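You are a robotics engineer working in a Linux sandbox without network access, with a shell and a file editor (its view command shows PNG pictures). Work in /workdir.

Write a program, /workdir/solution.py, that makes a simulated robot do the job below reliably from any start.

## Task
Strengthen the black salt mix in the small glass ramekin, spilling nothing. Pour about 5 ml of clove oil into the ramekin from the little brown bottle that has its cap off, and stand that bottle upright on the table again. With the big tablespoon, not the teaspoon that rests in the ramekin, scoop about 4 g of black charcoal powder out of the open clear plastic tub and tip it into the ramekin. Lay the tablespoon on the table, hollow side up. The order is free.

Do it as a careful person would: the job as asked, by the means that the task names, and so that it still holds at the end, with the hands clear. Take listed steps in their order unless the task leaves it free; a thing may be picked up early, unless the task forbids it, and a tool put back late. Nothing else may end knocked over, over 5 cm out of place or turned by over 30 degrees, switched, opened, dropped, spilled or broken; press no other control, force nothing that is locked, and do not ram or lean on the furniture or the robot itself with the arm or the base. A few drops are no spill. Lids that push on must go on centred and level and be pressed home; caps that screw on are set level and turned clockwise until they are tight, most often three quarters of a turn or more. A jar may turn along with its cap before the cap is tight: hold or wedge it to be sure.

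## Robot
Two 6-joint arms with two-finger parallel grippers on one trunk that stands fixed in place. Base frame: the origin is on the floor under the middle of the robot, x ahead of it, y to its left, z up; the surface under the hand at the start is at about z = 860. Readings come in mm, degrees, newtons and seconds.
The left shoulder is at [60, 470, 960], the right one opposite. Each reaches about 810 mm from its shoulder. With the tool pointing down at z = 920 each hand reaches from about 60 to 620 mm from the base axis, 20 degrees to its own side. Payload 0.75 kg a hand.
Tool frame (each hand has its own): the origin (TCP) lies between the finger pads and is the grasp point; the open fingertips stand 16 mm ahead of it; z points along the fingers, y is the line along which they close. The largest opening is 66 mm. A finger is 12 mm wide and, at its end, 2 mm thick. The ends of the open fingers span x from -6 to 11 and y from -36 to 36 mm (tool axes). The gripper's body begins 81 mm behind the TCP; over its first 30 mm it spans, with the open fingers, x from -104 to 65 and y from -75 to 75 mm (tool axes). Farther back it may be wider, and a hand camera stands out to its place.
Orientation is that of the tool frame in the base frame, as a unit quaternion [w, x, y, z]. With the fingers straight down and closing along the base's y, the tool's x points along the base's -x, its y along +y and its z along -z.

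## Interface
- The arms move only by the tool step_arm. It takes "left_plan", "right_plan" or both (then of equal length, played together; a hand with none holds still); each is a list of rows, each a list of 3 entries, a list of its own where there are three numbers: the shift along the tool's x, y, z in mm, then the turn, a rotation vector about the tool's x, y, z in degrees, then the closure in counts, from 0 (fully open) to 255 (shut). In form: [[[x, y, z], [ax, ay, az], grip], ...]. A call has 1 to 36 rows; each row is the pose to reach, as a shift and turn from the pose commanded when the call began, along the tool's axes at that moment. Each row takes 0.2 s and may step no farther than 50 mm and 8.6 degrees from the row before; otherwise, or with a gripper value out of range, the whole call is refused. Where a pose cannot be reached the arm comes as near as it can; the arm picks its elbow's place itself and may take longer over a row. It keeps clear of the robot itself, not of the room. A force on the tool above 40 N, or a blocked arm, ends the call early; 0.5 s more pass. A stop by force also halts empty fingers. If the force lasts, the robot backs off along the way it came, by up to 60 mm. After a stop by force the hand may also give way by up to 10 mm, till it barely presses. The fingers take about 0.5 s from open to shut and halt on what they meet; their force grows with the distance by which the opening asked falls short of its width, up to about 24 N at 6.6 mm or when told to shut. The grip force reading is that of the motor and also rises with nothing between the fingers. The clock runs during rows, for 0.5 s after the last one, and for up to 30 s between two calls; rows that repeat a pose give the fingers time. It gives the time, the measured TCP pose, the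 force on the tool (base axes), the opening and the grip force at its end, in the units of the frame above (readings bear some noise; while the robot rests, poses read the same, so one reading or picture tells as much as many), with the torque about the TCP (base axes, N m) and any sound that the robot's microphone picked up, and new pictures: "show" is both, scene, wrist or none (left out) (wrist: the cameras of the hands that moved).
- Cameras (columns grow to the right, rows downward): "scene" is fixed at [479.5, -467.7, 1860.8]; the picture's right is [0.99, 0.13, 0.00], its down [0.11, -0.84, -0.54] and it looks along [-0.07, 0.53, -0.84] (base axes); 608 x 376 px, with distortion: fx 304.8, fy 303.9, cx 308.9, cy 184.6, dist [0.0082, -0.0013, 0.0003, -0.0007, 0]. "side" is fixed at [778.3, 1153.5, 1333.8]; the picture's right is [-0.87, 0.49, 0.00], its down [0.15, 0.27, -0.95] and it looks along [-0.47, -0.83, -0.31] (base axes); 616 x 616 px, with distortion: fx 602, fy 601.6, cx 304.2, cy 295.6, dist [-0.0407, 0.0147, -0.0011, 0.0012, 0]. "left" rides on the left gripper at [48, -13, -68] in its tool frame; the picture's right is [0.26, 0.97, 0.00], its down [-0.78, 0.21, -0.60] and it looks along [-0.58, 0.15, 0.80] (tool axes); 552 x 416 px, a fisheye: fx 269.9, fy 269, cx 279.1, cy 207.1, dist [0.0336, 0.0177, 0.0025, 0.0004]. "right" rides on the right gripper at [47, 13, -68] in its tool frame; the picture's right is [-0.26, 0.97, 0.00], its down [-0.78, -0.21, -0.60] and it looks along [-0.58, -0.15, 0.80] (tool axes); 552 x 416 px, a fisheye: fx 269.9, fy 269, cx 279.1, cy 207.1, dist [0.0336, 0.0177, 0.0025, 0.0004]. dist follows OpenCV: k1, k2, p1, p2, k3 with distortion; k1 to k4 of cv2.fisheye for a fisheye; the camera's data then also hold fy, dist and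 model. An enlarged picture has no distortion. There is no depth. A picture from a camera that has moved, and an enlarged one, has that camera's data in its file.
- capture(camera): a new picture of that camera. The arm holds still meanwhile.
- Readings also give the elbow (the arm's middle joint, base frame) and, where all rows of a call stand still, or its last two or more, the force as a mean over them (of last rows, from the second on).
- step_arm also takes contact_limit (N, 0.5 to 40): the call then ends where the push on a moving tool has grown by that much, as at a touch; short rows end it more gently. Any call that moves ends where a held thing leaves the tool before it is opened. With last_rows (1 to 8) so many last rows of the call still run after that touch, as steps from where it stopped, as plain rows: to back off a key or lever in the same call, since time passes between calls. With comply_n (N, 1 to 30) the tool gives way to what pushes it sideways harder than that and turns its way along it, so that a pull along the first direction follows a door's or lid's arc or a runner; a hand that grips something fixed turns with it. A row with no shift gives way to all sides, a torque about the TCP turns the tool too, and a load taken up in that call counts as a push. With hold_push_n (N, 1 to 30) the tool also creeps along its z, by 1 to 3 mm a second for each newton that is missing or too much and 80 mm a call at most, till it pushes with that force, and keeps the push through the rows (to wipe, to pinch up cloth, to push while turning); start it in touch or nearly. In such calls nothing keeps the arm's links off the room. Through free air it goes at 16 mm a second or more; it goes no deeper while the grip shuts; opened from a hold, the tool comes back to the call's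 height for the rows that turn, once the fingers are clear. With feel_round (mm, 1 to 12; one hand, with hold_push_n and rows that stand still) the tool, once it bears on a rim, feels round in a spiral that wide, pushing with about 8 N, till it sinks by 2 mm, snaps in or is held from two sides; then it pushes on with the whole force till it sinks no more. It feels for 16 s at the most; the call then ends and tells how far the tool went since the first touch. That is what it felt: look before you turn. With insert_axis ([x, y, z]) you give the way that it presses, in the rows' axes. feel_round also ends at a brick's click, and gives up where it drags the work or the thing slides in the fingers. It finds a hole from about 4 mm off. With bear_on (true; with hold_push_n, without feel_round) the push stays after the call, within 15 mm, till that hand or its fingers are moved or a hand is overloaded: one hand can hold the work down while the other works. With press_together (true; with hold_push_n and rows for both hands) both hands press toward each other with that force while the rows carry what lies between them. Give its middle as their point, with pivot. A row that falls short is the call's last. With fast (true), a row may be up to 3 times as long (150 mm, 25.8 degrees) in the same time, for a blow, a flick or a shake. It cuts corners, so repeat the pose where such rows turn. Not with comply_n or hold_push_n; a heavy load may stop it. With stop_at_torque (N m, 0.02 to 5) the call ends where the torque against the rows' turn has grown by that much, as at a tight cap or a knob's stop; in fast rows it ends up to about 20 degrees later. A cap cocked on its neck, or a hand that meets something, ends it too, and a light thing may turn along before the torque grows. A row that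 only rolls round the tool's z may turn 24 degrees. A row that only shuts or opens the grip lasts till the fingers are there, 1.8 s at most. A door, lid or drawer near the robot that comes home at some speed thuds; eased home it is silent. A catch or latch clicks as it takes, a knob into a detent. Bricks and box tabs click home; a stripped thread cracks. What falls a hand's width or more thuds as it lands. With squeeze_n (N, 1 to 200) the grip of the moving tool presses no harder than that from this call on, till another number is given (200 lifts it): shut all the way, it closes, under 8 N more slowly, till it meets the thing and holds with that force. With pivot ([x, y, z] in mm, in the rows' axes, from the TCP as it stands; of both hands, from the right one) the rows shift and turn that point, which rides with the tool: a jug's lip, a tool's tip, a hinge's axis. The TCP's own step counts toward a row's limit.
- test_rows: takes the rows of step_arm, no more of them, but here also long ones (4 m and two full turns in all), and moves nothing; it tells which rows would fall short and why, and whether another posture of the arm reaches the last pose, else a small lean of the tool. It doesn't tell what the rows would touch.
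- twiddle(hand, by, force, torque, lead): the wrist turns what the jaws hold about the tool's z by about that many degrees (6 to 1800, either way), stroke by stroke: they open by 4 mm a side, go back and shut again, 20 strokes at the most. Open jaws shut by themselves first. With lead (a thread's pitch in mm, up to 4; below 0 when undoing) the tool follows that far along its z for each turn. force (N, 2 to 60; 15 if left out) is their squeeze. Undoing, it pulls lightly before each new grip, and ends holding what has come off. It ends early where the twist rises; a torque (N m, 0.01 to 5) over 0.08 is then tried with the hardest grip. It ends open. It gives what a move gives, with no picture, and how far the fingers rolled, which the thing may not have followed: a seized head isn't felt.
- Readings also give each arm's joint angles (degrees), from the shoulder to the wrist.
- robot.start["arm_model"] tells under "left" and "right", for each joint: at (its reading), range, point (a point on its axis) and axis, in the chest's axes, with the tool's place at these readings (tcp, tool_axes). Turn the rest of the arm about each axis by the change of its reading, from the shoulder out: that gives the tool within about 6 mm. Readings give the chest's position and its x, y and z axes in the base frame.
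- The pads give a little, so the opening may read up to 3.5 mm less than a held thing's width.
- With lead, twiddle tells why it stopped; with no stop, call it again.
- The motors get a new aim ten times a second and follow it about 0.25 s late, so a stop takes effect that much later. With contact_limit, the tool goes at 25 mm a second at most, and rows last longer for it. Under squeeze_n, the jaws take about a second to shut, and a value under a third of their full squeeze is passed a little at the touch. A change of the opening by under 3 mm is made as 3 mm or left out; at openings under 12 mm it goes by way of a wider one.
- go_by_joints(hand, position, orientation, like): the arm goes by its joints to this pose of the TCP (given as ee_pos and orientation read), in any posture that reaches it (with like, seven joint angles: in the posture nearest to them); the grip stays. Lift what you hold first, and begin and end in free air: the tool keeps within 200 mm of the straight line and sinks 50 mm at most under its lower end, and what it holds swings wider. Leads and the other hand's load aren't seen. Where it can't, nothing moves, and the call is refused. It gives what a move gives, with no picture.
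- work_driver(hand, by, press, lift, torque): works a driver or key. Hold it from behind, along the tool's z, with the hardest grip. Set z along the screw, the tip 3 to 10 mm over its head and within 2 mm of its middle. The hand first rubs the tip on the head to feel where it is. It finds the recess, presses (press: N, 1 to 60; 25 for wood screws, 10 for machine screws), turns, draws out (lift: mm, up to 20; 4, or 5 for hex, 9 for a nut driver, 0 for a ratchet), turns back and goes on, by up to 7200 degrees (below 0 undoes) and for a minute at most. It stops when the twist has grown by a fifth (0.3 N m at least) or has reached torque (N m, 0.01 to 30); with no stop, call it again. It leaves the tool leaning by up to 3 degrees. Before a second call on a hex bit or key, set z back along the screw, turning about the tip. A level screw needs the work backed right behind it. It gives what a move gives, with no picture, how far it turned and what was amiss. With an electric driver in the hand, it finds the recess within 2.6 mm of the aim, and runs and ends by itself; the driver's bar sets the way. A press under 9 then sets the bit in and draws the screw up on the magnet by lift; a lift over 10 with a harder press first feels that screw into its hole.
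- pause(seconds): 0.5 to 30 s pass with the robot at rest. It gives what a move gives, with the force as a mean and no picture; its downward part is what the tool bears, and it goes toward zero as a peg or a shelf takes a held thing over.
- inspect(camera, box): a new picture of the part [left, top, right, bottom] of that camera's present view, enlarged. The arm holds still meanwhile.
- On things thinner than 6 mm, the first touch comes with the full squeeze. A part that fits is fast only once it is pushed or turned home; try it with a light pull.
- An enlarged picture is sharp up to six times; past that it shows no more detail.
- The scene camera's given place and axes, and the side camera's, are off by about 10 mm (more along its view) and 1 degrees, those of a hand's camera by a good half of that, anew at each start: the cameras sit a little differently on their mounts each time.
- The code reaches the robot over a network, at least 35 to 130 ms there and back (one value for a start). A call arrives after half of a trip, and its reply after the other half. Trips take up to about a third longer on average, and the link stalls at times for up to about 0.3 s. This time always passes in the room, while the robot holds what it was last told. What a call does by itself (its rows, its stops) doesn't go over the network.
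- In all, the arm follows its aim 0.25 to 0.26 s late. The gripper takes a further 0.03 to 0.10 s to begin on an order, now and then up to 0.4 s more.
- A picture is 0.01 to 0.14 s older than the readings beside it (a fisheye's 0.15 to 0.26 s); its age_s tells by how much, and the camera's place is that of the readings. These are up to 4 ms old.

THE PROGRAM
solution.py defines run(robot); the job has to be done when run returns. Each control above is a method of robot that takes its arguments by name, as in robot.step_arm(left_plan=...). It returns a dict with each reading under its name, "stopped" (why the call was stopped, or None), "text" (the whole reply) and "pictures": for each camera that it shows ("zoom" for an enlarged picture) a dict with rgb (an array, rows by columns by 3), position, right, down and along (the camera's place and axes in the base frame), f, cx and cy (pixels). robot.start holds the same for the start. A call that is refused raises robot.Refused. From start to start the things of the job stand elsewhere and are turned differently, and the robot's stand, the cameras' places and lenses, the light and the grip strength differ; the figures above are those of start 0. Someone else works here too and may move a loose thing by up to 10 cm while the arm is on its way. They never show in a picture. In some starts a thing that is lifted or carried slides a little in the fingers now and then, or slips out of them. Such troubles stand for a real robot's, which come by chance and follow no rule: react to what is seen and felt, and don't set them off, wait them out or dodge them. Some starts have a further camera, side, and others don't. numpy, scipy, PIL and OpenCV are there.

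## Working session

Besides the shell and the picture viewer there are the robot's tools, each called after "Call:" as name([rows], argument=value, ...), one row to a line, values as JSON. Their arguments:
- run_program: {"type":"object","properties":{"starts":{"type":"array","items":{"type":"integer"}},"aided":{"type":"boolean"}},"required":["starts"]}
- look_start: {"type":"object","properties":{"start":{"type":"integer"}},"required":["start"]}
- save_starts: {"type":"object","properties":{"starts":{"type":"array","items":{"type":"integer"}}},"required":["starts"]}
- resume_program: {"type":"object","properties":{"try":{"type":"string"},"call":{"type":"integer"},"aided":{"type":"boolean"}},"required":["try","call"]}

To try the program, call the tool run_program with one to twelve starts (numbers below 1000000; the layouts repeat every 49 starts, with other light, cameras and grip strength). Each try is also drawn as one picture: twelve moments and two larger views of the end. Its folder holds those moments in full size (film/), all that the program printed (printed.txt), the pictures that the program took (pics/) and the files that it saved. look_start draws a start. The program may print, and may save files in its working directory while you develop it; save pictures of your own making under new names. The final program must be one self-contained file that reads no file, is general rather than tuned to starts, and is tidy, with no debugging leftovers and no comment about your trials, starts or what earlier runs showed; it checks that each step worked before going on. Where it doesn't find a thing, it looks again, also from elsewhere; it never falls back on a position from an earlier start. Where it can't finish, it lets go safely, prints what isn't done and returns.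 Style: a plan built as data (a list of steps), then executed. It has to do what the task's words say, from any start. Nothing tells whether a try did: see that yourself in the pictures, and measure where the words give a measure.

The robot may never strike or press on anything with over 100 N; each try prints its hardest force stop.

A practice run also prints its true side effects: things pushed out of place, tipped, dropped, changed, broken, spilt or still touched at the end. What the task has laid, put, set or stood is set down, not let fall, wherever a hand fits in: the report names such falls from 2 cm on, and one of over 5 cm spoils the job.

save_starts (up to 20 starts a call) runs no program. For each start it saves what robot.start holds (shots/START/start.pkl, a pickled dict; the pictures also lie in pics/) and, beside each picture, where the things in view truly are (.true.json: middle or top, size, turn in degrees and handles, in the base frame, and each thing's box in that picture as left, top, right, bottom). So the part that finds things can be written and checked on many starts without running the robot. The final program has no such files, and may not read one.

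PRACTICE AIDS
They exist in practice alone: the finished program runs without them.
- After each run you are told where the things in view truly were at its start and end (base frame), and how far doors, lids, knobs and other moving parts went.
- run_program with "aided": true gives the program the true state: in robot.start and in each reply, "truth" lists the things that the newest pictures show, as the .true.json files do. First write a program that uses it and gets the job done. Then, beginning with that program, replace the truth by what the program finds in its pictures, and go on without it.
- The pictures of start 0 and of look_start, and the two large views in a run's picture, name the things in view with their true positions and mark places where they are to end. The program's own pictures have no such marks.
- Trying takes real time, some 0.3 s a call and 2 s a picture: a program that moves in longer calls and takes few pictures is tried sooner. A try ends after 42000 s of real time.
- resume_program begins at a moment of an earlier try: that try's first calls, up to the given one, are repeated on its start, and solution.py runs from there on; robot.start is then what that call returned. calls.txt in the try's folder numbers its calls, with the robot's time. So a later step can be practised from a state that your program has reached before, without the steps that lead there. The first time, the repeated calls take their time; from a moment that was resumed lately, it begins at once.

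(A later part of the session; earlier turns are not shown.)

```bash
cd /workdir; cat src/i_job.py src/z_run.py
```

```text
# ---------------------------------------------------------------- the job

GRASP_WIDTHS = {"bottle": (18.0, 30.0), "spoon": (6.0, 14.0)}
EMPTY_WIDTH = 0.8
HELD_POINTS = {"bottle": (0, 0, BOTTLE_GRIP_HEIGHT), "spoon": (-52, 0, 4)}
LOOSE, FIRM = 1.5, 200
HANDY = 2.0
CHARCOAL = 4.0
BITE_PER_GRAM = 3.7


class Job:
    """The steps of the job, and how far it has got."""

    def __init__(self, robot):
        self.robot, link = robot, Link(robot)
        self.arms = [Arm(link, side) for side in ("right", "left")]
        self.space = Workspace(self.arms)
        self.eyes = Eyes(robot, self.space)
        self.places, self.homes, self.taken = self.space.places, {}, set()
        self.arm, self.held, self.grip, self.width, self.secure = None, None, None, 0.0, False
        self.watched, self.scooper, self.searches = None, None, Counter()
        self.poured, self.tipped, self.spoonful = False, 0.0, 0.0
        self.digs, self.empty_bite, self.spoon_is_full = 0, 6.0, False

    # ------------------------------------------------------------ how things stand

    def unknown(self):
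        return [name for name in THINGS if name not in self.places and name != self.held]

    def sought(self):
        return [name for name in self.unknown() if self.searches[name] < 2]

    def is_down(self, name):
        """Whether a thing is on the table, and was set down there rather than dropped."""
        return name in self.places and name not in self.taken

    def slack(self):
        """By how many grams the charcoal may be off; it grows with each dig, so that digging comes to an end."""
        return np.clip(0.1 * self.digs, 0.55, 1.2)

    def lacks_charcoal(self):
        return self.tipped < CHARCOAL - self.slack()

    def excess(self):
        return self.tipped + self.spoonful - CHARCOAL

    def wants_spoon(self):
        return self.lacks_charcoal() or not self.is_down("spoon")

    def held_pose(self):
        return self.arm.pose @ inverse(self.grip)

    # ------------------------------------------------------------ parts of steps

    def set_grip(self, place):
        self.grip, self.width = inverse(place) @ self.arm.pose, self.arm.reading("width")
        self.arm.load = carried(self.held, inverse(self.grip))

    def forget_grip(self):
        self.arm.load, self.held, self.secure = (), None, False
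        self.spoonful, self.spoon_is_full = 0.0, False

    def has_hold(self):
        return self.arm.reading("width") > EMPTY_WIDTH

    def spoon_on_edge(self):
        """Whether the handle has rolled over, so that the fingers hold it by its flat faces."""
        return self.arm.reading("width") < 4

    def check_grip(self):
        if not self.has_hold():
            raise Trouble(f"the {self.held} is not between the fingers")

    def see_grip(self, guesses, spread, enough):
        """Notes the place near one of the guesses at which the pictures show the held thing; false if there is none."""
        name, expected = self.held, self.held_pose()
        views = self.eyes.close_ups(name, expected)
        fits = [(agreement(views, name, expected) + (0.025 if len(views) > 1 else 0.1), expected)]
        for rank, guess in enumerate(guesses if views else ()):
            place, _ = fit_shape(views, SHAPES[name], guess, spread, self.arm.pose, (14, 5, 2.5))
            fits.append((agreement(views, name, place) - 0.018 * rank, place))
            if fits[-1][0] > enough:
                break
        support, place = max(fits, key=lambda fit: fit[0])
        if support > SOME_SUPPORT:
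            self.set_grip(place)
        return support > SOME_SUPPORT

    def measure_bottle(self):
        """Sees how the bottle sits in the fingers; a narrower opening tells that it hangs by its neck."""
        self.check_grip()
        if self.arm.reading("width") < self.width - 4:
            self.set_grip(self.held_pose() @ pose(None, (self.grip[2, 3] - BOTTLE_NECK) * UP))
        self.see_grip([self.held_pose() @ pose(None, -slide * UP) for slide in (0, 9, 18)], [0, 0, 0, 2, 1, 2], 1.0)
        if self.secure and self.grip[2, 3] > BOTTLE_GRIP_HEIGHT + 9:
            self.secure = False
            raise Trouble("the bottle has slid down in the fingers")

    def measure_spoon(self):
        """Sees how the spoon sits in the fingers; one that has swung out of sight is left to hang down."""
        self.check_grip()
        if self.spoon_on_edge():
            if self.width > 4:
                self.width = self.arm.reading("width")
                raise Trouble("the spoon has rolled over in the fingers")
            return
        tool = self.arm.pose
        guesses = [tool @ inverse(swung(self.grip, slant_of(self.grip) + swing)) for swing in (0, -12, 12, -24, 24)]
        if not self.see_grip(guesses, [1, 6, 1, 3, 1, 3], ENOUGH_SUPPORT) and abs(self.arm.reading("width") - self.width) > 0.6:
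            self.set_grip(tool @ inverse(swung(self.grip, -45)))
            self.spoonful, self.secure = 0.0, False
            self.arm.open_to(0, squeeze_n=LOOSE)
            raise Trouble("the spoon has swung round in the fingers")

    def seize(self, arm, name, place):
        opening, (low, high) = arm.reading("width"), GRASP_WIDTHS[name]
        arm.open_to(0, squeeze_n=FIRM)
        arm.open_to(0)
        if not low < arm.reading("width") < high:
            arm.open_to(opening)
            raise Trouble(f"the fingers have no proper hold of the {name}")
        self.arm, self.held = arm, name
        self.homes.setdefault(name, placed(*place[:2, 3], heading_of(place[:3, 0])))
        self.taken.add(name)
        del self.places[name]
        aside = apply(inverse(arm.pose) @ place, HELD_POINTS[name])[1]
        self.set_grip(shifted(place, -aside * arm.pose[:3, 1]))

    def release(self, place, width):
        self.arm.open_to(width, squeeze_n=FIRM)
        self.places[self.held] = place
        if on_table(place):
            self.taken.remove(self.held)
        self.forget_grip()

    def rise(self, arm):
        """Lifts a hand to travel height: straight up, or slanting towards the shoulder where the arm is too short for that."""
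        lift = gap(raised(arm, arm.pose), arm.pose)[0]
        inward = level(heading_of(arm.kin.shoulder - arm.pose[:3, 3]))
        for slant in (0, 0.2, 0.5, 1.0, -0.3) if lift > 3 else ():
            top = shifted(arm.pose, lift * (UP + slant * inward))
            if arm.room(arm.follow(top, arm.joints)) > 0:
                arm.move(top, step=12)
                return arm.rest()

    def watch(self, rows, target, heading):
        """Brings the empty hand's camera to where it sees a manoeuvre from the side, a little ahead and above."""
        arm = self.space.other(self.arm)
        angles = [(abs(np.cos(np.radians(sight - heading)) + 0.35) / 2 + k / 6, sight, dip)
                  for sight in range(0, 360, 20) for k, dip in enumerate((42, 52, 32, 22))]
        for goal in itertools.islice(self.space.viewpoints(arm, target, angles, rows, rows[-1]), 8):
            if np.abs(goal - arm.joints).max() < 4:
                return
            way = self.space.route(arm, goal)
            if way:
                arm.play(way)
                return arm.rest()

    def search(self, names):
        self.eyes.search(names)
        if {"tub", "ramekin"} & set(names) and not self.spoonful:
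            self.scooper = None

    def approach(self, arm, name, options, touch=(), lean=180.0, watch=None):
        """Takes a hand over the start of the best manoeuvre, until all things are seen to have stayed; returns its terms.

        With watch, the other hand looks on at that height over the named thing.
        """
        for _ in range(4):
            if not watch or name != self.watched:
                self.eyes.go(self.space.other(arm), PARK)
            self.watched, before = None, dict(self.places)
            how, way, rows = self.space.manoeuvre(arm, options(), touch, lean)
            arm.play(way)
            arm.rest()
            if np.abs(arm.joints - rows[0]).max() > 15:
                continue
            if watch:
                self.watch(rows, apply(self.places[name], watch * UP), how[0])
            gone = self.eyes.missing(name)
            if gone:
                self.search(gone)
            elif max(gap(before[thing], self.places[thing])[0] for thing in before) < 10:
                self.watched = name
                return how
        raise Trouble("the things do not stay where they are seen")

    def confirm(self, name):
        """A last look from near by."""
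        before = self.places[name]
        if self.eyes.stayed(name) is False or gap(before, self.places[name])[0] > 10:
            raise Trouble(f"the {name} is not where it should be")

    def looks_into_spoon(self):
        spoon, cameras = self.held_pose(), [self.eyes.scene, self.space.other(self.arm)]
        return [(spoon, view) for view in self.eyes.zooms(apply(spoon, SPOON_BOWL), 55, cameras)]

    def weigh(self):
        """The grams in the spoon, or None. A heap is also rolled a little away from the other hand, to be seen in profile."""
        arm, spoon, looks = self.arm, self.held_pose(), self.looks_into_spoon()
        bowl = apply(spoon, SPOON_BOWL)
        if grams_on(looks) is None:
            self.watched = None
            self.watch(arm.joints[None], bowl, heading_of(spoon[:3, 0]))
            looks = self.looks_into_spoon()
        side = np.sign(apply(inverse(spoon), self.space.other(arm).outlook().pose[:3, 3])[1])
        upright, rolled = arm.pose, turned_about(arm.pose, 24 * side * spoon[:3, 0], bowl)
        if (grams_on(looks) or 0) > 2 and arm.room(arm.follow(rolled, arm.joints)) > 0:
            arm.move(rolled, step=6, degrees=3.5)
            arm.rest()
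            looks += self.looks_into_spoon()
            arm.move(upright, step=6, degrees=3.5)
            arm.rest()
        return grams_on(looks)

    def tip_over(self, vessel, frame, rim, spots):
        """Tips the spoon over a vessel, at a spot given in the frame of a named thing; returns the grams that stay in it."""
        arm = self.arm
        how = self.approach(arm, vessel, lambda: tips(self.places[frame], rim, spots, self.grip), lean=12, watch=rim + 25)
        self.measure_spoon()
        arm.ease(tipping(self.places[frame], rim, *how)[0] @ self.grip)
        self.confirm(vessel)
        tools = [place @ self.grip for place in tipping(self.places[frame], rim, *how)]
        arm.move(*tools, step=6, degrees=3.5)
        arm.rest()
        arm.move(*tools[-2::-1], step=12, degrees=7)
        self.rise(arm)
        left = self.weigh() or 0.0
        self.spoon_is_full = False
        return min(left, self.spoonful) if left > TRACE else 0.0

    def least_cost(self, arm, grip, options):
        """The cost of the best of some manoeuvres with the spoon."""
        bulk = dict(load=carried("spoon", inverse(grip)), touch=("tub", "table"), other_rows=parked(self.space.other(arm)))
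        return next(self.space.choose(arm, options, **bulk), [20])[0]

    def spoon_arm(self):
        """The arm that scoops and tips most easily, if possible one that has the spoon on its side."""
        def cost(arm):
            grip = middle_grip(SLANT)
            ways = scoops(self.places["tub"], grip), tips(self.places["teaspoon"], RAMEKIN_HEIGHT, SALT_SPOTS, grip)
            far = np.linalg.norm(self.places.get("spoon", self.homes.get("spoon"))[:3, 3] - arm.kin.shoulder)
            return sum(self.least_cost(arm, grip, options) for options in ways) + far / 300

        self.scooper = self.scooper or min(self.arms, key=cost)
        return self.scooper

    def first_slant(self):
        """The safest hold with which the scooping hand can still stand the spoon in the tub."""
        def cost(slant):
            grip = swung(handle_grip(54), slant + 4)
            return FIRST_SLANTS[slant] + self.least_cost(self.spoon_arm(), grip, rests(self.places["tub"], grip))

        return min(FIRST_SLANTS, key=cost)

    def can_stand_spoon(self):
        return self.arm is self.spoon_arm() and self.least_cost(self.arm, self.grip, rests(self.places["tub"], self.grip)) < 20

    def spoon_places(self):
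        """Vacant places for the spoon, each with a cost that grows with the change from where it lay."""
        home = self.homes["spoon"]
        places = [home] + [placed(*where) for where in itertools.product(range(280, 620, 40), range(-480, 481, 40), range(0, 360, 20))]
        return [(sum(gap(place, home)) / 200, place) for place in places
                if self.space.vacancy("spoon", place) > (15 if place is home else 35)]

    def nearest_arm(self, name):
        return min(self.arms, key=lambda arm: np.linalg.norm(self.places[name][:3, 3] - arm.kin.shoulder))

    def lift_from_tub(self, arm, slant):
        """Takes the spoon that stands in the tub between the open fingers."""
        for _ in range(2):
            if self.eyes.stayed("spoon") is False:
                raise Trouble("the spoon does not stand in the tub")
            arm.ease(self.places["spoon"] @ middle_grip(slant))
        place = self.places["spoon"]
        self.seize(arm, "spoon", place)
        self.secure = slant == SLANT
        arm.move(*[stop @ self.grip for stop in scooping(self.places["tub"], heading_of(place[:3, 0]), 6)[3::-1]], step=7, degrees=3)
        self.rise(arm)
        self.measure_spoon()

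    # ------------------------------------------------------------ steps

    def survey(self):
        self.eyes.survey()

    def find_things(self):
        names = self.sought()
        try:
            self.search(names)
        finally:
            self.searches.update(name for name in names if name not in self.places)

    def take_bottle(self):
        arm = self.nearest_arm("bottle")
        arm.open_to(56)
        heading, pitch = self.approach(arm, "bottle", lambda: bottle_grasps(self.places["bottle"]), ("bottle", "table"))
        arm.ease(from_behind(bottle_grip(self.places["bottle"], heading, pitch))[0])
        self.confirm("bottle")
        arm.ease(bottle_grip(self.places["bottle"], heading, pitch))
        self.seize(arm, "bottle", placed(*self.places["bottle"][:2, 3], heading))
        self.secure = True
        self.rise(arm)
        self.measure_bottle()

    def pour(self):
        """The bottle's tilt sets how much oil stays in it, so a second try adds only what the first one left out."""
        arm = self.arm
        how = self.approach(arm, "ramekin", lambda: pours(self.places["teaspoon"], self.grip), lean=40, watch=45)

        def tilt(*tilts, pace):
            arm.move(*[pouring(self.places["teaspoon"], *how, degrees) @ self.grip for degrees in tilts], step=15, degrees=pace)
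            arm.rest()

        self.measure_bottle()
        try:
            tilt(0, 20, 40, 60, pace=4)
            self.measure_bottle()
            self.confirm("ramekin")
            tilt(68, 76, pace=2.5)
            tilt(84, POUR_TILT, pace=0.7)
            self.robot.pause(seconds=3.0)
            self.measure_bottle()
            if tilt_of(self.held_pose()) < POUR_TILT - 2:
                raise Trouble("the bottle has not tilted far enough")
            self.poured = True
            tilt(80, 68, pace=3)
        finally:
            tilt(*[degrees for degrees in (68, 55, 40, 20) if degrees < tilt_of(self.held_pose())], 0, pace=4)
        self.rise(arm)

    def stand_bottle(self):
        arm, home = self.arm, self.homes["bottle"]
        self.measure_bottle()

        def options():
            spots = [shifted(home, far * level(way)) for far in (0, 20, 40, 70, 110) for way in range(0, 360, 45 if far else 360)]
            return [(gap(spot, home)[0] / 25 + abs(turned) / 60, place, from_behind(place @ self.grip)[::-1])
                    for spot in spots if self.space.vacancy("bottle", spot) > 15
                    for turned in range(-180, 180, 6) for place in [spot @ pose(spin(2, turned))]]

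        place = self.approach(arm, None, options, ("table",), lean=40)
        self.measure_bottle()
        arm.ease(shifted(place @ self.grip, 20 * UP))
        self.measure_bottle()
        arm.ease(shifted(place @ self.grip, -1.5 * UP))
        self.release(placed(*self.held_pose()[:2, 3]), 46)
        arm.move(from_behind(arm.pose)[0], step=10)
        self.rise(arm)
        self.confirm("bottle")

    def take_spoon(self):
        """Takes the spoon and lets it swing nearer into line with the fingers, unless it lies badly for that."""
        self.park()
        arm, slant, touch = self.spoon_arm(), self.first_slant(), ("spoon", "table")
        if next(self.space.choose(arm, spoon_grasps(self.places["spoon"], slant), touch=touch), [20])[0] > HANDY:
            arm, slant = self.nearest_arm("spoon"), None
        arm.open_to(32)
        pitch, slant, rise = self.approach(arm, "spoon", lambda: spoon_grasps(self.places["spoon"], slant), touch)
        arm.ease(from_above(self.places["spoon"] @ handle_grip(pitch))[0])
        self.confirm("spoon")
        place = self.places["spoon"]
        arm.ease(shifted(place @ handle_grip(pitch), -2.5 * UP))
        self.seize(arm, "spoon", place)
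        if slant < pitch:
            arm.open_to(0, squeeze_n=LOOSE)
            arm.move(*[place @ tool for tool in straightening(pitch, slant, rise)], step=4, degrees=3)
            arm.rest()
            arm.open_to(0, squeeze_n=FIRM)
            self.set_grip(arm.pose @ inverse(swung(self.grip, slant)))
        self.rise(arm)
        self.measure_spoon()

    def move_spoon(self):
        """Lays the spoon where the scooping hand can take it nearer into line with its fingers."""
        arm, ways = self.spoon_arm(), spoon_grasps(np.eye(4), self.first_slant())
        tools = next(tools for _, (pitch, slant, rise), tools in ways if pitch > 50 and slant + rise > 38)
        handy = self.space.choose(arm, [(cost, place, place @ tools) for cost, place in self.spoon_places()],
                                  load=(), touch=("spoon", "table"), other_rows=parked(self.space.other(arm)))
        self.lay_spoon([(cost, place) for cost, place, _ in itertools.islice(handy, 300)])

    def regrip_spoon(self):
        """Stands the spoon in the tub, where the fingers can get further round its handle than on the table."""
        arm = self.arm
        how = self.approach(arm, "tub", lambda: rests(self.places["tub"], self.grip), ("tub", "table"), watch=110)
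        self.measure_spoon()
        tools = [place @ self.grip for place in resting(self.places["tub"], *how)]
        arm.move(*tools[:-1], step=7, degrees=3)
        arm.ease(tools[-1])
        self.release(self.held_pose(), 30)
        self.lift_from_tub(arm, SLANT)

    def fetch_spoon(self):
        self.park()
        first, touch = self.spoon_arm(), ("spoon",)
        arm = first if next(self.space.choose(first, tub_grasps(self.places["spoon"]), touch=touch), None) else self.space.other(first)
        arm.open_to(40)
        slant = self.approach(arm, "spoon", lambda: tub_grasps(self.places["spoon"]), touch)
        arm.ease(from_above(self.places["spoon"] @ middle_grip(slant))[1])
        self.lift_from_tub(arm, slant)

    def scoop(self):
        arm = self.arm
        heading, most = self.approach(arm, "tub", lambda: scoops(self.places["tub"], self.grip), ("tub", "table"), 20, 128)
        self.measure_spoon()
        bite = self.empty_bite + BITE_PER_GRAM * (CHARCOAL - self.tipped)
        arm.move(*[place @ self.grip for place in scooping(self.places["tub"], heading, min(bite, most))], step=5, degrees=2.5)
        arm.rest()
        self.digs += 1
        self.measure_spoon()
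        grams = self.weigh()
        if grams is None:
            raise Trouble("no camera sees into the spoon")
        self.spoonful, self.spoon_is_full = grams, bite > most and grams > 0.8
        if bite < most or self.excess() > 0:
            self.empty_bite -= max(0.75 / self.digs, 0.35) * BITE_PER_GRAM * self.excess()
        if grams < TRACE:
            raise Trouble("the spoon has come up empty")

    def put_back(self):
        self.spoonful = self.tip_over("tub", "tub", TUB_HEIGHT, TUB_SPOTS)

    def tip(self):
        left = self.tip_over("ramekin", "teaspoon", RAMEKIN_HEIGHT, SALT_SPOTS)
        self.tipped, self.spoonful = self.tipped + self.spoonful - left, left
        if left:
            raise Trouble("some of it stays in the spoon")

    def lay_spoon(self, places=None):
        arm = self.arm
        self.measure_spoon()

        def options():
            ways = {pitch: np.array(laying(self.grip, pitch)) for pitch in (42, 54)}
            return [(cost + pitch / 40, (place, pitch), place @ tools) for cost, place in places or self.spoon_places()
                    if self.space.vacancy("spoon", place) > 15 for pitch, tools in ways.items()]

        place, pitch = self.approach(arm, None, options, ("table",))
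        tools = [place @ tool for tool in laying(self.grip, pitch)]
        arm.ease(tools[2])
        arm.open_to(0, squeeze_n=2 * LOOSE)
        arm.move(*tools[3:], step=5)
        arm.rest()
        self.release(place, 28)
        self.rise(arm)
        self.confirm("spoon")

    def recover(self):
        """After trouble: sees what is still held, lifts the hands and forgets the places of things that have gone."""
        self.watched = None
        if self.held and not self.has_hold():
            self.forget_grip()
        for arm in self.arms:
            arm.open_to(0 if len(arm.load) else max(arm.reading("width"), 30), squeeze_n=FIRM)
            self.rise(arm)
        self.park()
        for name in self.eyes.missing(None):
            del self.places[name]

    def park(self):
        for arm in self.arms:
            if not len(arm.load):
                self.eyes.go(arm, PARK)

    def finish(self):
        """Lowers what is still held until it touches, lets it go and draws the hands back."""
        if self.held:
            arm = self.arm
            with contextlib.suppress(Trouble):
                arm.move(shifted(arm.pose, -lowest(arm.pose, arm.hand(arm.load)) * UP), step=5, contact_limit=12)
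            arm.open_to(46)
            self.forget_grip()
            self.rise(arm)
        self.park()


# ---------------------------------------------------------------- the plan

Aim = namedtuple("Aim", "name reached failures tries")
SIGHT = Aim("finding all the things", lambda job: not job.unknown(), 6, 24)
OIL = Aim("pouring the clove oil", lambda job: job.poured, 6, 12)
STANDING = Aim("standing the bottle on the table", lambda job: job.is_down("bottle"), 4, 12)
SPOONFUL = Aim("scooping the charcoal", lambda job: job.excess() >= -job.slack(), 9, 36)
TIPPED = Aim("tipping the charcoal in", lambda job: not job.lacks_charcoal(), 4, 10)
LYING = Aim("laying the tablespoon on the table", lambda job: job.is_down("spoon"), 5, 12)

# The first step that is due is taken next, so after trouble the plan goes on from how things then stand.
Step = namedtuple("Step", "name action aim held needs due")
PLAN = [
    Step("look the table over", Job.survey, SIGHT, [None], [],
         lambda job: job.space.corners is None),
    Step("find the things", Job.find_things, SIGHT, [None, "bottle", "spoon"], [],
         lambda job: job.space.corners is not None and job.sought()),
    Step("take the open bottle", Job.take_bottle, OIL, [None], ["bottle", "ramekin"],
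         lambda job: not job.poured or not job.is_down("bottle")),
    Step("pour the clove oil", Job.pour, OIL, ["bottle"], ["ramekin"],
         lambda job: not job.poured and job.secure),
    Step("stand the bottle on the table", Job.stand_bottle, STANDING, ["bottle"], [],
         lambda job: True),
    Step("take the tablespoon", Job.take_spoon, SPOONFUL, [None], ["spoon", "tub", "ramekin"],
         lambda job: job.wants_spoon() and on_table(job.places["spoon"])),
    Step("take the tablespoon out of the tub", Job.fetch_spoon, SPOONFUL, [None], ["spoon", "tub", "ramekin"],
         lambda job: job.wants_spoon()),
    Step("lay the tablespoon down to take it afresh", Job.lay_spoon, LYING, ["spoon"], [],
         lambda job: job.spoon_on_edge()),
    Step("lay the tablespoon more handily", Job.move_spoon, SPOONFUL, ["spoon"], ["tub", "ramekin"],
         lambda job: job.lacks_charcoal() and not job.can_stand_spoon()),
    Step("get a better hold of the tablespoon", Job.regrip_spoon, SPOONFUL, ["spoon"], ["tub"],
         lambda job: job.lacks_charcoal() and not job.secure),
    Step("scoop the charcoal", Job.scoop, SPOONFUL, ["spoon"], ["tub"],
         lambda job: job.excess() < -job.slack() and not job.spoon_is_full),
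    Step("put back too large a spoonful", Job.put_back, SPOONFUL, ["spoon"], ["tub"],
         lambda job: job.spoonful and job.excess() > job.slack()),
    Step("tip the charcoal into the ramekin", Job.tip, TIPPED, ["spoon"], ["ramekin"],
         lambda job: job.spoonful),
    Step("lay the tablespoon on the table", Job.lay_spoon, LYING, ["spoon"], [],
         lambda job: True),
]


def attempt(job, name, action):
    try:
        action(job)
    except (Trouble, job.robot.Refused, LookupError, ValueError, cv2.error) as trouble:
        print(f"Could not {name}: {trouble}")
        return False
    return True


def run(robot):
    job, tries, failures = Job(robot), Counter(), Counter()

    def is_due(step):
        return (tries[step.aim] < step.aim.tries and failures[step.aim] < step.aim.failures
                and job.held in step.held and all(name in job.places for name in step.needs) and step.due(job))

    while step := next(filter(is_due, PLAN), None):
        tries[step.aim] += 1
        if not attempt(job, step.name, step.action):
            failures[step.aim] += 1
            attempt(job, "get clear", Job.recover)
    attempt(job, "clear the hands", Job.finish)
    undone = [aim.name for aim in (SIGHT, OIL, STANDING, SPOONFUL, TIPPED, LYING) if not aim.reached(job)]
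    print("Not done: " + "; ".join(undone) if undone else f"Done, with about {job.tipped:.1f} g of charcoal.")
```

```bash
cd /workdir; cat src/f_plan.py src/g_moves.py
```

```text
# ---------------------------------------------------------------- keeping clear of things

# Each thing as upright posts (x, y, radius, height) where it stands, and as balls (x, y, z, radius) when carried.
POSTS = {
    "tub": [(0, 0, TUB_RADIUS, TUB_HEIGHT)],
    "ramekin": [(0, 0, RAMEKIN_RADIUS, RAMEKIN_HEIGHT)],
    "teaspoon": [(x, 0, 7, top + 1) for x, _, top, _ in TEASPOON_PROFILE],
    "bottle": [(0, 0, BOTTLE_RADIUS, BOTTLE_HEIGHT)],
    "spoon": [(x, 0, 12, 15 + 0.12 * x) for x in range(-90, 40, 20)] + [(56, 0, 23, 15), (78, 0, 23, 15)],
}
BALLS = {
    "bottle": np.array([(0, 0, 9, 15), (0, 0, 21, 14), (0, 0, 33, 14), (0, 0, 47, 9), (0, 0, 55, 9)], float),
    "spoon": np.array([(x, 0, 14 + 0.15 * x, 7) for x in range(-30, 40, 13)]
                      + [(x, y, 9, 12) for x in (52, 68, 82) for y in (-10, 10)] + [(92, 0, 11, 9)], float),
}
LEAST_CLEARANCE, AMPLE_CLEARANCE = 5.0, 25.0
TRAVEL_HEIGHT = TUB_HEIGHT + 12
LARGEST_SHIFT = 100.0
UNSEEN_CLUTTER = np.array([(1e4 + 200, 0, 1e4, 100), (1e4 + 650, 0, 1e4, 300)])

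# Degrees by which a point looked at lies above and beside the picture's middle, and the roll about the line of sight.
CAMERA_TURNS = [(rise, aside, roll) for rise, aside in ((17, 0), (23, 0), (24, 22), (24, -22))
                for roll in (0, 45, -45, 90, -90, 135, -135, 180)]


def posts_of(name, place):
    posts = np.array(POSTS[name], float)
    tops = apply(place, posts[:, [0, 1, 3]])
    return np.c_[tops[:, :2], posts[:, 2], tops[:, 2] - TABLE]


def lowest(place, balls):
    return (balls[:, :3] @ place[2, :3] - balls[:, 3]).min() + place[2, 3] - TABLE


def raised(arm, tool):
    """The pose straight above at which the hand and its load pass over all the things of the job."""
    return shifted(tool, max(TRAVEL_HEIGHT - lowest(tool, arm.hand(arm.load)), 0) * UP)


def carried(name, in_hand):
    return np.c_[apply(in_hand, BALLS[name][:, :3]), BALLS[name][:, 3]]


def post_distance(points, posts):
    """How far each point is from the nearest of some upright posts."""
    flat = points.reshape(-1, 3)
    if len(posts) == 0:
        return np.full(points.shape[:-1], 1e3)
    aside, above = cdist(flat[:, :2], posts[:, :2]) - posts[:, 2], flat[:, 2:] - TABLE - posts[:, 3]
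    apart = np.hypot(np.maximum(aside, 0), np.maximum(above, 0)) + np.minimum(np.maximum(aside, above), 0)
    return apart.min(1).reshape(points.shape[:-1])


def ball_distance(points, centres, radii):
    radii = np.broadcast_to(radii, centres.shape[:-1]).ravel()
    return (cdist(points.reshape(-1, 3), centres.reshape(-1, 3)) - radii).min(1).reshape(points.shape[:-1])


class Workspace:
    """Where the things stand, and ways for an arm that keep clear of them and of the other arm."""

    def __init__(self, arms):
        self.arms = arms
        self.places = {}
        self.corners = None
        self.clutter = UNSEEN_CLUTTER

    def other(self, arm):
        return self.arms[arm is self.arms[0]]

    def posts(self, without=(), margin=0.0):
        return np.vstack([self.clutter] + [posts_of(name, place) + [0, 0, margin, 0]
                                           for name, place in self.places.items() if name not in without])

    def vacancy(self, name, place):
        """How much room a thing would have there, from the others and from the table's edge."""
        own = posts_of(name, place)
        feet = np.c_[own[:, :2], np.full(len(own), TABLE)]
        return (np.minimum(post_distance(feet, self.posts([name])), inset(feet, self.corners)) - own[:, 2]).min()

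    def clearance(self, arm, rows, load=None, touch=(), margin=0.0, other_rows=None):
        """The least gap at each row; the load, or else the fingers, may touch what is named."""
        other, load = self.other(arm), arm.load if load is None else load
        centres, radii = arm.balls(np.array(rows), load)
        theirs = other.balls(other.joints if other_rows is None else other_rows, other.load)
        front = len(load) or 2 * len(FINGER)
        above = centres[..., 2] - TABLE
        above[:, :len(load) + 2 * len(FINGER)] += 1e3 * ("table" in touch)
        things = np.c_[post_distance(centres[:, :front], self.posts(touch, margin)),
                       post_distance(centres[:, front:], self.posts((), margin))]
        gaps = np.minimum(np.minimum(above, things), ball_distance(centres, *theirs) - 15) - radii
        hand, limbs = slice(0, -16), slice(-13, None)
        own = np.linalg.norm(centres[:, hand, None] - centres[:, None, limbs], axis=-1) - radii[hand, None] - radii[limbs]
        return np.minimum(gaps.min(1), own.min((1, 2)) + 15)

    def choose(self, arm, options, **bulk):
        """Yields (cost, what, joint readings) for each (cost, what, tool poses) that the arm can run through, the best first."""
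        queue, poses = [], np.array([option[2] for option in options])
        for bent in (1, -1) if options else ():
            rows = arm.solve(poses, bent)
            room = np.minimum(arm.room(rows), np.abs(rows[..., 5]) - 11).min(1)
            smooth = np.abs(np.diff(rows, axis=1)).max((1, 2), initial=0) < 80
            effort = ((1 - np.minimum(room / 15, 1)) ** 2 + np.clip(STRETCHED - rows[..., 3].min(1), 0, 10) / 30
                      + np.abs(rows[:, 0] - arm.joints).sum(1) / 1500 + 0.4 * (len(arm.load) and bent * arm.joints[5] < 0))
            for k in np.flatnonzero(smooth & (room > 0)):
                queue.append((options[k][0] + effort[k], len(queue), False, options[k][1], rows[k]))
        heapq.heapify(queue)
        while queue:
            cost, order, checked, what, rows = heapq.heappop(queue)
            if checked:
                yield cost, what, rows
                continue
            least = self.clearance(arm, rows, **bulk).min()
            if least > LEAST_CLEARANCE:
                heapq.heappush(queue, (cost + 2 * (1 - min(least / AMPLE_CLEARANCE, 1)) ** 2, order, True, what, rows))

    def is_free(self, arm, rows):
        """Whether a way keeps ample clearance except near its ends, even if a thing is moved meanwhile."""
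        tools = arm.forward(np.array(rows))[:, :3, 3]
        for margin in (LARGEST_SHIFT, 0.0):
            gaps = self.clearance(arm, rows, margin=margin)
            needed = [gaps[k] + 0.15 * np.linalg.norm(tools - tools[k], axis=1) for k in (0, -1)]
            if (gaps < np.minimum(np.minimum(*needed), AMPLE_CLEARANCE) - 3).any():
                return False
        return True

    def route(self, arm, goal, lean=180.0):
        """Rows of a free way through joint space on which the load leans no more than that, or None."""
        since, upward = arm.joints, arm.forward(arm.joints)[2, :3]
        random = np.random.default_rng(0)
        pace = (25.0, 5.0) if len(arm.load) else (40.0, 7.5)
        for trial in range(200):
            detour = random.uniform([-20, -70, 0, -40, -20, -35, -20], [20, 0, 0, 25, 20, 35, 20], (2, 7))
            shares = random.uniform([0, 0.5], [0.5, 1])[:, None]
            stops = [since, *(since + shares * (goal - since) + min(trial / 50, 1) * detour), goal]
            probes = np.concatenate([np.linspace(a, b, 8) for a, b in zip(stops, stops[1:])])
            if (arm.forward(probes)[:, 2, :3] @ upward).min() < np.cos(np.radians(lean)):
                continue
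            if trial and arm.room(np.array(stops[1:3])).min() < 0:
                continue
            rows = [q for a, b in zip(stops, stops[1:]) for q in arm.swing(b, a, *pace)]
            if self.is_free(arm, [since] + rows):
                return rows
        return None

    def carry(self, arm, goal):
        """Rows of a free way on which the tool turns no more than it has to, or None."""
        ends = [arm.forward(arm.joints), arm.forward(goal)]
        for lift in (0, 20, 50, 100, 160):
            top = max(end[2, 3] for end in ends) + lift
            try:
                rows = arm.line([shifted(end, (top - end[2, 3]) * UP) for end in ends] + ends[1:], 16, 4)
            except Trouble:
                continue
            if np.abs(rows[-1] - goal).max() < 25 and self.is_free(arm, [arm.joints] + rows):
                return rows + arm.swing(goal, rows[-1])
        return None

    def manoeuvre(self, arm, options, touch=(), lean=180.0):
        """The best of the (cost, what, tool poses) options, begun from travel height: what, the way there, its rows."""
        options = [(cost, what, [raised(arm, poses[0]), *poses]) for cost, what, poses in options]
        least, best = np.inf, None
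        for cost, what, rows in itertools.islice(self.choose(arm, options, touch=touch), 40):
            if cost > least:
                break
            if way := (len(arm.load) and self.carry(arm, rows[0])) or self.route(arm, rows[0], lean):
                straight_wrist = len(arm.load) and np.abs(way)[:, 5].min() < 10
                if not straight_wrist:
                    return what, way, rows
                least, best = min(least, cost + 1.0), best or (what, way, rows)
        if not best:
            raise Trouble(f"the {arm.side} arm has no free way there")
        return best

    def viewpoints(self, arm, target, angles, other_rows, watched):
        """Yields joint readings from which a hand's camera sees a point along one of the (cost, heading, dip) angles."""
        theirs = self.other(arm).balls(watched)
        posts = self.posts()
        posts = posts[np.linalg.norm(posts[:, :2] - target[:2], axis=1) > posts[:, 2] + 25]
        options = []
        for cost, heading, dip in angles:
            sight = tool_axes(heading, dip)[:, 2]
            for distance in (200, 250, 320, 400):
                line = target - np.outer(np.arange(15, distance, 8), sight)
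                if min(ball_distance(line, *theirs).min(), post_distance(line, posts).min()) < 8:
                    continue
                for rise, aside, roll in CAMERA_TURNS:
                    axes = turn(sight * roll) @ tool_axes(heading + aside, dip + 36 - rise)
                    tool = pose(axes, target - distance * sight - axes @ arm.camera[:3, 3])
                    options.append((cost + distance / 400 + abs(roll) / 900 + abs(aside) / 200, None, [tool]))
        for _, _, rows in self.choose(arm, options, margin=LARGEST_SHIFT, other_rows=other_rows):
            yield rows[0]


# ---------------------------------------------------------------- the poses of the job

LIP = np.array([7.7, 0.0, BOTTLE_HEIGHT])
BOTTLE_GRIP_HEIGHT, BOTTLE_NECK = 20.0, 54.0
POUR_TILT = 93.7
OIL_SPOT = np.array([-14.0, 4.0, 0.0])

HANDLE_GRIP = -30.0
PINCH = np.array([9.4, 0.0, 6.7])
SPOON_KEEL = np.array([(x, 0, top - depth) for x, _, top, depth in SPOON_PROFILE])
HANDLE_LINE = np.linspace((-75, 0, 0.5), (5, 0, 14.2), 81)
SLANT, CARRY_PITCH = -10.0, 25.0
TUB_MOUTH, SCATTER = 41.5, 18.0

# Where powder may fall, each spot with a cost; in the ramekin it belongs on the salt beside the teaspoon.
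TUB_SPOTS = [(0.0, (0, 0, 0))]
SALT_SPOTS = [(cost, (x, side * y, 0)) for cost, x, y in ((0.0, 10, 13), (0.2, 4, 16), (0.7, -8, 13)) for side in (-1, 1)]
SALT_SPOTS += [(1.5, (-10, 0, 0))]

# Angles between the fingers and a spoon taken from the table, each with a cost: the smaller, the less of its handle they hold.
FIRST_SLANTS = {54: 0.0, 42: 0.1, 33: 0.3, 25: 0.7, 19: 1.8, 13: 3.5, 7: 6.0}


def backed(tool, distance):
    return tool @ pose(None, [0, 0, -distance])


def held_over(name, axes, point, spot, height):
    """A carried thing with one of its points plumb over a spot and its lowest part at a height."""
    place = pose(axes, spot - axes @ point)
    return shifted(place, (height - lowest(place, BALLS[name])) * UP)


def from_behind(tool):
    return [backed(tool, distance) for distance in (65, 40, 20, 0)]


def bottle_grip(place, heading, pitch):
    return pose(tool_axes(heading, pitch), place[:3, 3] + BOTTLE_GRIP_HEIGHT * UP)


def bottle_grasps(place):
    return [(how[1] / 16, how, from_behind(bottle_grip(place, *how))) for how in itertools.product(range(0, 360, 3), (40, 48, 56, 64))]


def tilt_of(place):
    return np.degrees(np.arccos(min(place[2, 2], 1.0)))


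def pouring(teaspoon, heading, side, twist, lift, tilt):
    """The bottle tilted towards a heading, so that the oil falls on the salt that covers the teaspoon's tip."""
    axes = spin(2, heading) @ spin(1, tilt) @ spin(2, twist)
    spot = apply(teaspoon, OIL_SPOT * [1, side, 1]) - (3 + lift / 8) * level(heading)
    return held_over("bottle", axes, spin(2, -twist) @ LIP, spot, RAMEKIN_HEIGHT + lift)


def pours(teaspoon, grip):
    """Ways to pour, all with the hand above the lip."""
    return [(how[3] / 12 + abs(how[2]) / 300 + how[1] * level(how[0]) @ teaspoon[:3, 1] / 4, how,
             [pouring(teaspoon, *how, tilt) @ grip for tilt in (0, 30, 55, 75, 90, 102)])
            for how in itertools.product(range(0, 360, 10), (-1, 1), (-55, -28, 0, 28, 55), (9, 18, 30, 42))]


def handle_grip(pitch):
    """The tool in the axes of the lying spoon, its fingertips just over the table on both sides of the handle."""
    axes = tool_axes(0, pitch)
    return pose(axes, [HANDLE_GRIP, 0, 0.5] - axes @ [7 if pitch < 90 else -3, 0, 16])


def middle_grip(slant):
    """The tool in the spoon's axes, with the handle well inside the fingers' width."""
    axes = tool_axes(0, slant)
    return pose(axes, [-52, 0, 4.4] - axes @ [1, 0, 9.5])


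def slant_of(grip):
    return angle(-grip[2, 2], grip[0, 2])


def pinch_of(grip):
    """The point of the handle that the fingers bear on."""
    return HANDLE_LINE[np.argmin(np.linalg.norm(HANDLE_LINE - apply(grip, PINCH), axis=1))]


def swung(grip, slant):
    """The grip after the spoon has swung between the fingers until they are at this angle to it."""
    return turned_about(grip, [0, slant - slant_of(grip), 0], pinch_of(grip))


def propped(grip, slant, rise):
    """The tool at this angle to a spoon whose bowl rests on the table and whose handle is raised by some degrees."""
    lifted = turned_about(np.eye(4), [0, rise, 0], SPOON_BOWL)
    return shifted(lifted, -apply(lifted, SPOON_KEEL)[:, 2].min() * UP) @ swung(grip, slant)


def straightening(pitch, slant, rise):
    """The tool as it lifts the handle, so that the loosely held spoon swings nearer into line with the fingers."""
    return [propped(handle_grip(pitch), pitch + share * (slant - pitch), share * rise) for share in np.linspace(0, 1, 7)[1:]]


def from_above(tool):
    return [shifted(tool, height * UP) for height in (45, 20, 0)]


def spoon_grasps(place, slant=None):
    """Ways to take the spoon from the table and bring it to a slant, or else to lift it as it lies."""
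    hows = [(pitch, min(pitch, slant or pitch), rise) for pitch in range(42, 139, 12) for rise in ((15, 27, 40) if slant else (0,))]
    ways = [from_above(handle_grip(how[0])) + straightening(*how) for how in hows]
    return [(abs(how[0] - (slant or 78)) / 100 + how[2] / 100, how, place @ np.array(way + [shifted(way[-1], TRAVEL_HEIGHT * UP)]))
            for how, way in zip(hows, ways)]


def laying(grip, pitch):
    """The tool as it sets the bowl on the table and lowers the handle."""
    slant = slant_of(grip)
    swing = max(pitch - slant, 0)
    tools = [propped(grip, slant + share * swing, (1 - share) * min(swing, 40)) for share in np.linspace(0, 1, 5)]
    return from_above(tools[0]) + tools[1:]


def dipped(tub, heading, out, height, least=CARRY_PITCH, margin=5.0):
    """The spoon with its tip that far out from the tub's middle, as flat as the near rim lets it lie."""
    run, rise = out + TUB_MOUTH, TUB_HEIGHT - height
    far = np.hypot(run, rise)
    below = SPOON_TIP[2] - np.interp(SPOON_TIP[0] - far, SPOON_KEEL[:, 0], SPOON_KEEL[:, 2])
    axes = spin(2, heading) @ spin(1, max(angle(rise, run) + angle(below + margin, far), least))
    return pose(axes, tub[:3, 3] + out * level(heading) + height * UP - axes @ SPOON_TIP)


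def leaning(tub, heading, height=18):
    """The spoon as it stands in the tub by itself."""
    return dipped(tub, heading, 32, height, margin=0)


def tub_grasps(place):
    return [((slant - SLANT) / 30, slant, from_above(place @ middle_grip(slant))) for slant in (SLANT, 10, 35, 60, 85)]


def scooping(tub, heading, bite):
    """The spoon from over the tub down into the powder, by the bite on to the far wall, up along it and out."""
    floor, entry = 8 + max(8 - bite, 0), 33 - max(bite, 8)
    stops = [(22, 115), (16, 88, 36), (entry - 10, 58, 44), (entry - 14, 36), (entry, floor), (33, floor),
             (33, floor + 14), (31, 48), (28, 68), (25, 90), (22, 115)]
    return [dipped(tub, heading, *stop) for stop in stops]


def scoops(tub, grip):
    return [((27 - bite) / 12, (heading, bite), [place @ grip for place in scooping(tub, heading, bite)])
            for heading in range(-150, 151, 6) for bite in (9, 15, 21, 27)]


def resting(tub, heading, height):
    return scooping(tub, heading, 0)[:6:-1] + [leaning(tub, heading, height)]


def rests(tub, grip):
    """Ways to stand the spoon in the tub so that it can be taken again for a scoop."""
    return [(cost / 2 + height / 30, (heading, height), [place @ grip for place in resting(tub, heading, height)] + tools[5::-1])
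            for cost, (heading, _), tools in scoops(tub, middle_grip(SLANT)) for height in (17, 26)]


def tipping(vessel, rim, heading, pitch, roll, lift, spot):
    """The spoon turned step by step until its load has slid off over a spot in a vessel."""
    edge = SPOON_TIP + [-abs(roll) / 8, -roll / 10, abs(roll) / 15]
    return [held_over("spoon", spin(2, heading) @ spin(1, CARRY_PITCH + share * (pitch - CARRY_PITCH)) @ spin(0, share * roll),
                      edge, apply(vessel, spot), rim + lift) for share in np.linspace(0, 1, 7)]


def tips(vessel, rim, spots, grip):
    """Ways to tip the spoon over one of the (cost, spot) choices; the powder scatters along the spoon, and must miss the rim."""
    ends = [(pitch, side * roll) for pitch, roll in ((25, 125), (45, 115), (65, 105)) for side in (-1, 1)] + [(100, 0)]
    ways = []
    for heading, (pitch, roll), lift in itertools.product(range(-150, 151, 10), ends, (8, 18)):
        tools = np.array(tipping(vessel, rim, heading, pitch, roll, lift, np.zeros(3))) @ grip
        for cost, spot in spots:
            aside = vessel[:3, :3] @ spot
            if max(np.linalg.norm(aside + along * level(heading)) for along in (-SCATTER, SCATTER)) < 30:
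                ways.append((cost + lift / 12 + pitch / 80, (heading, pitch, roll, lift, spot), pose(None, aside) @ tools))
    return ways
```

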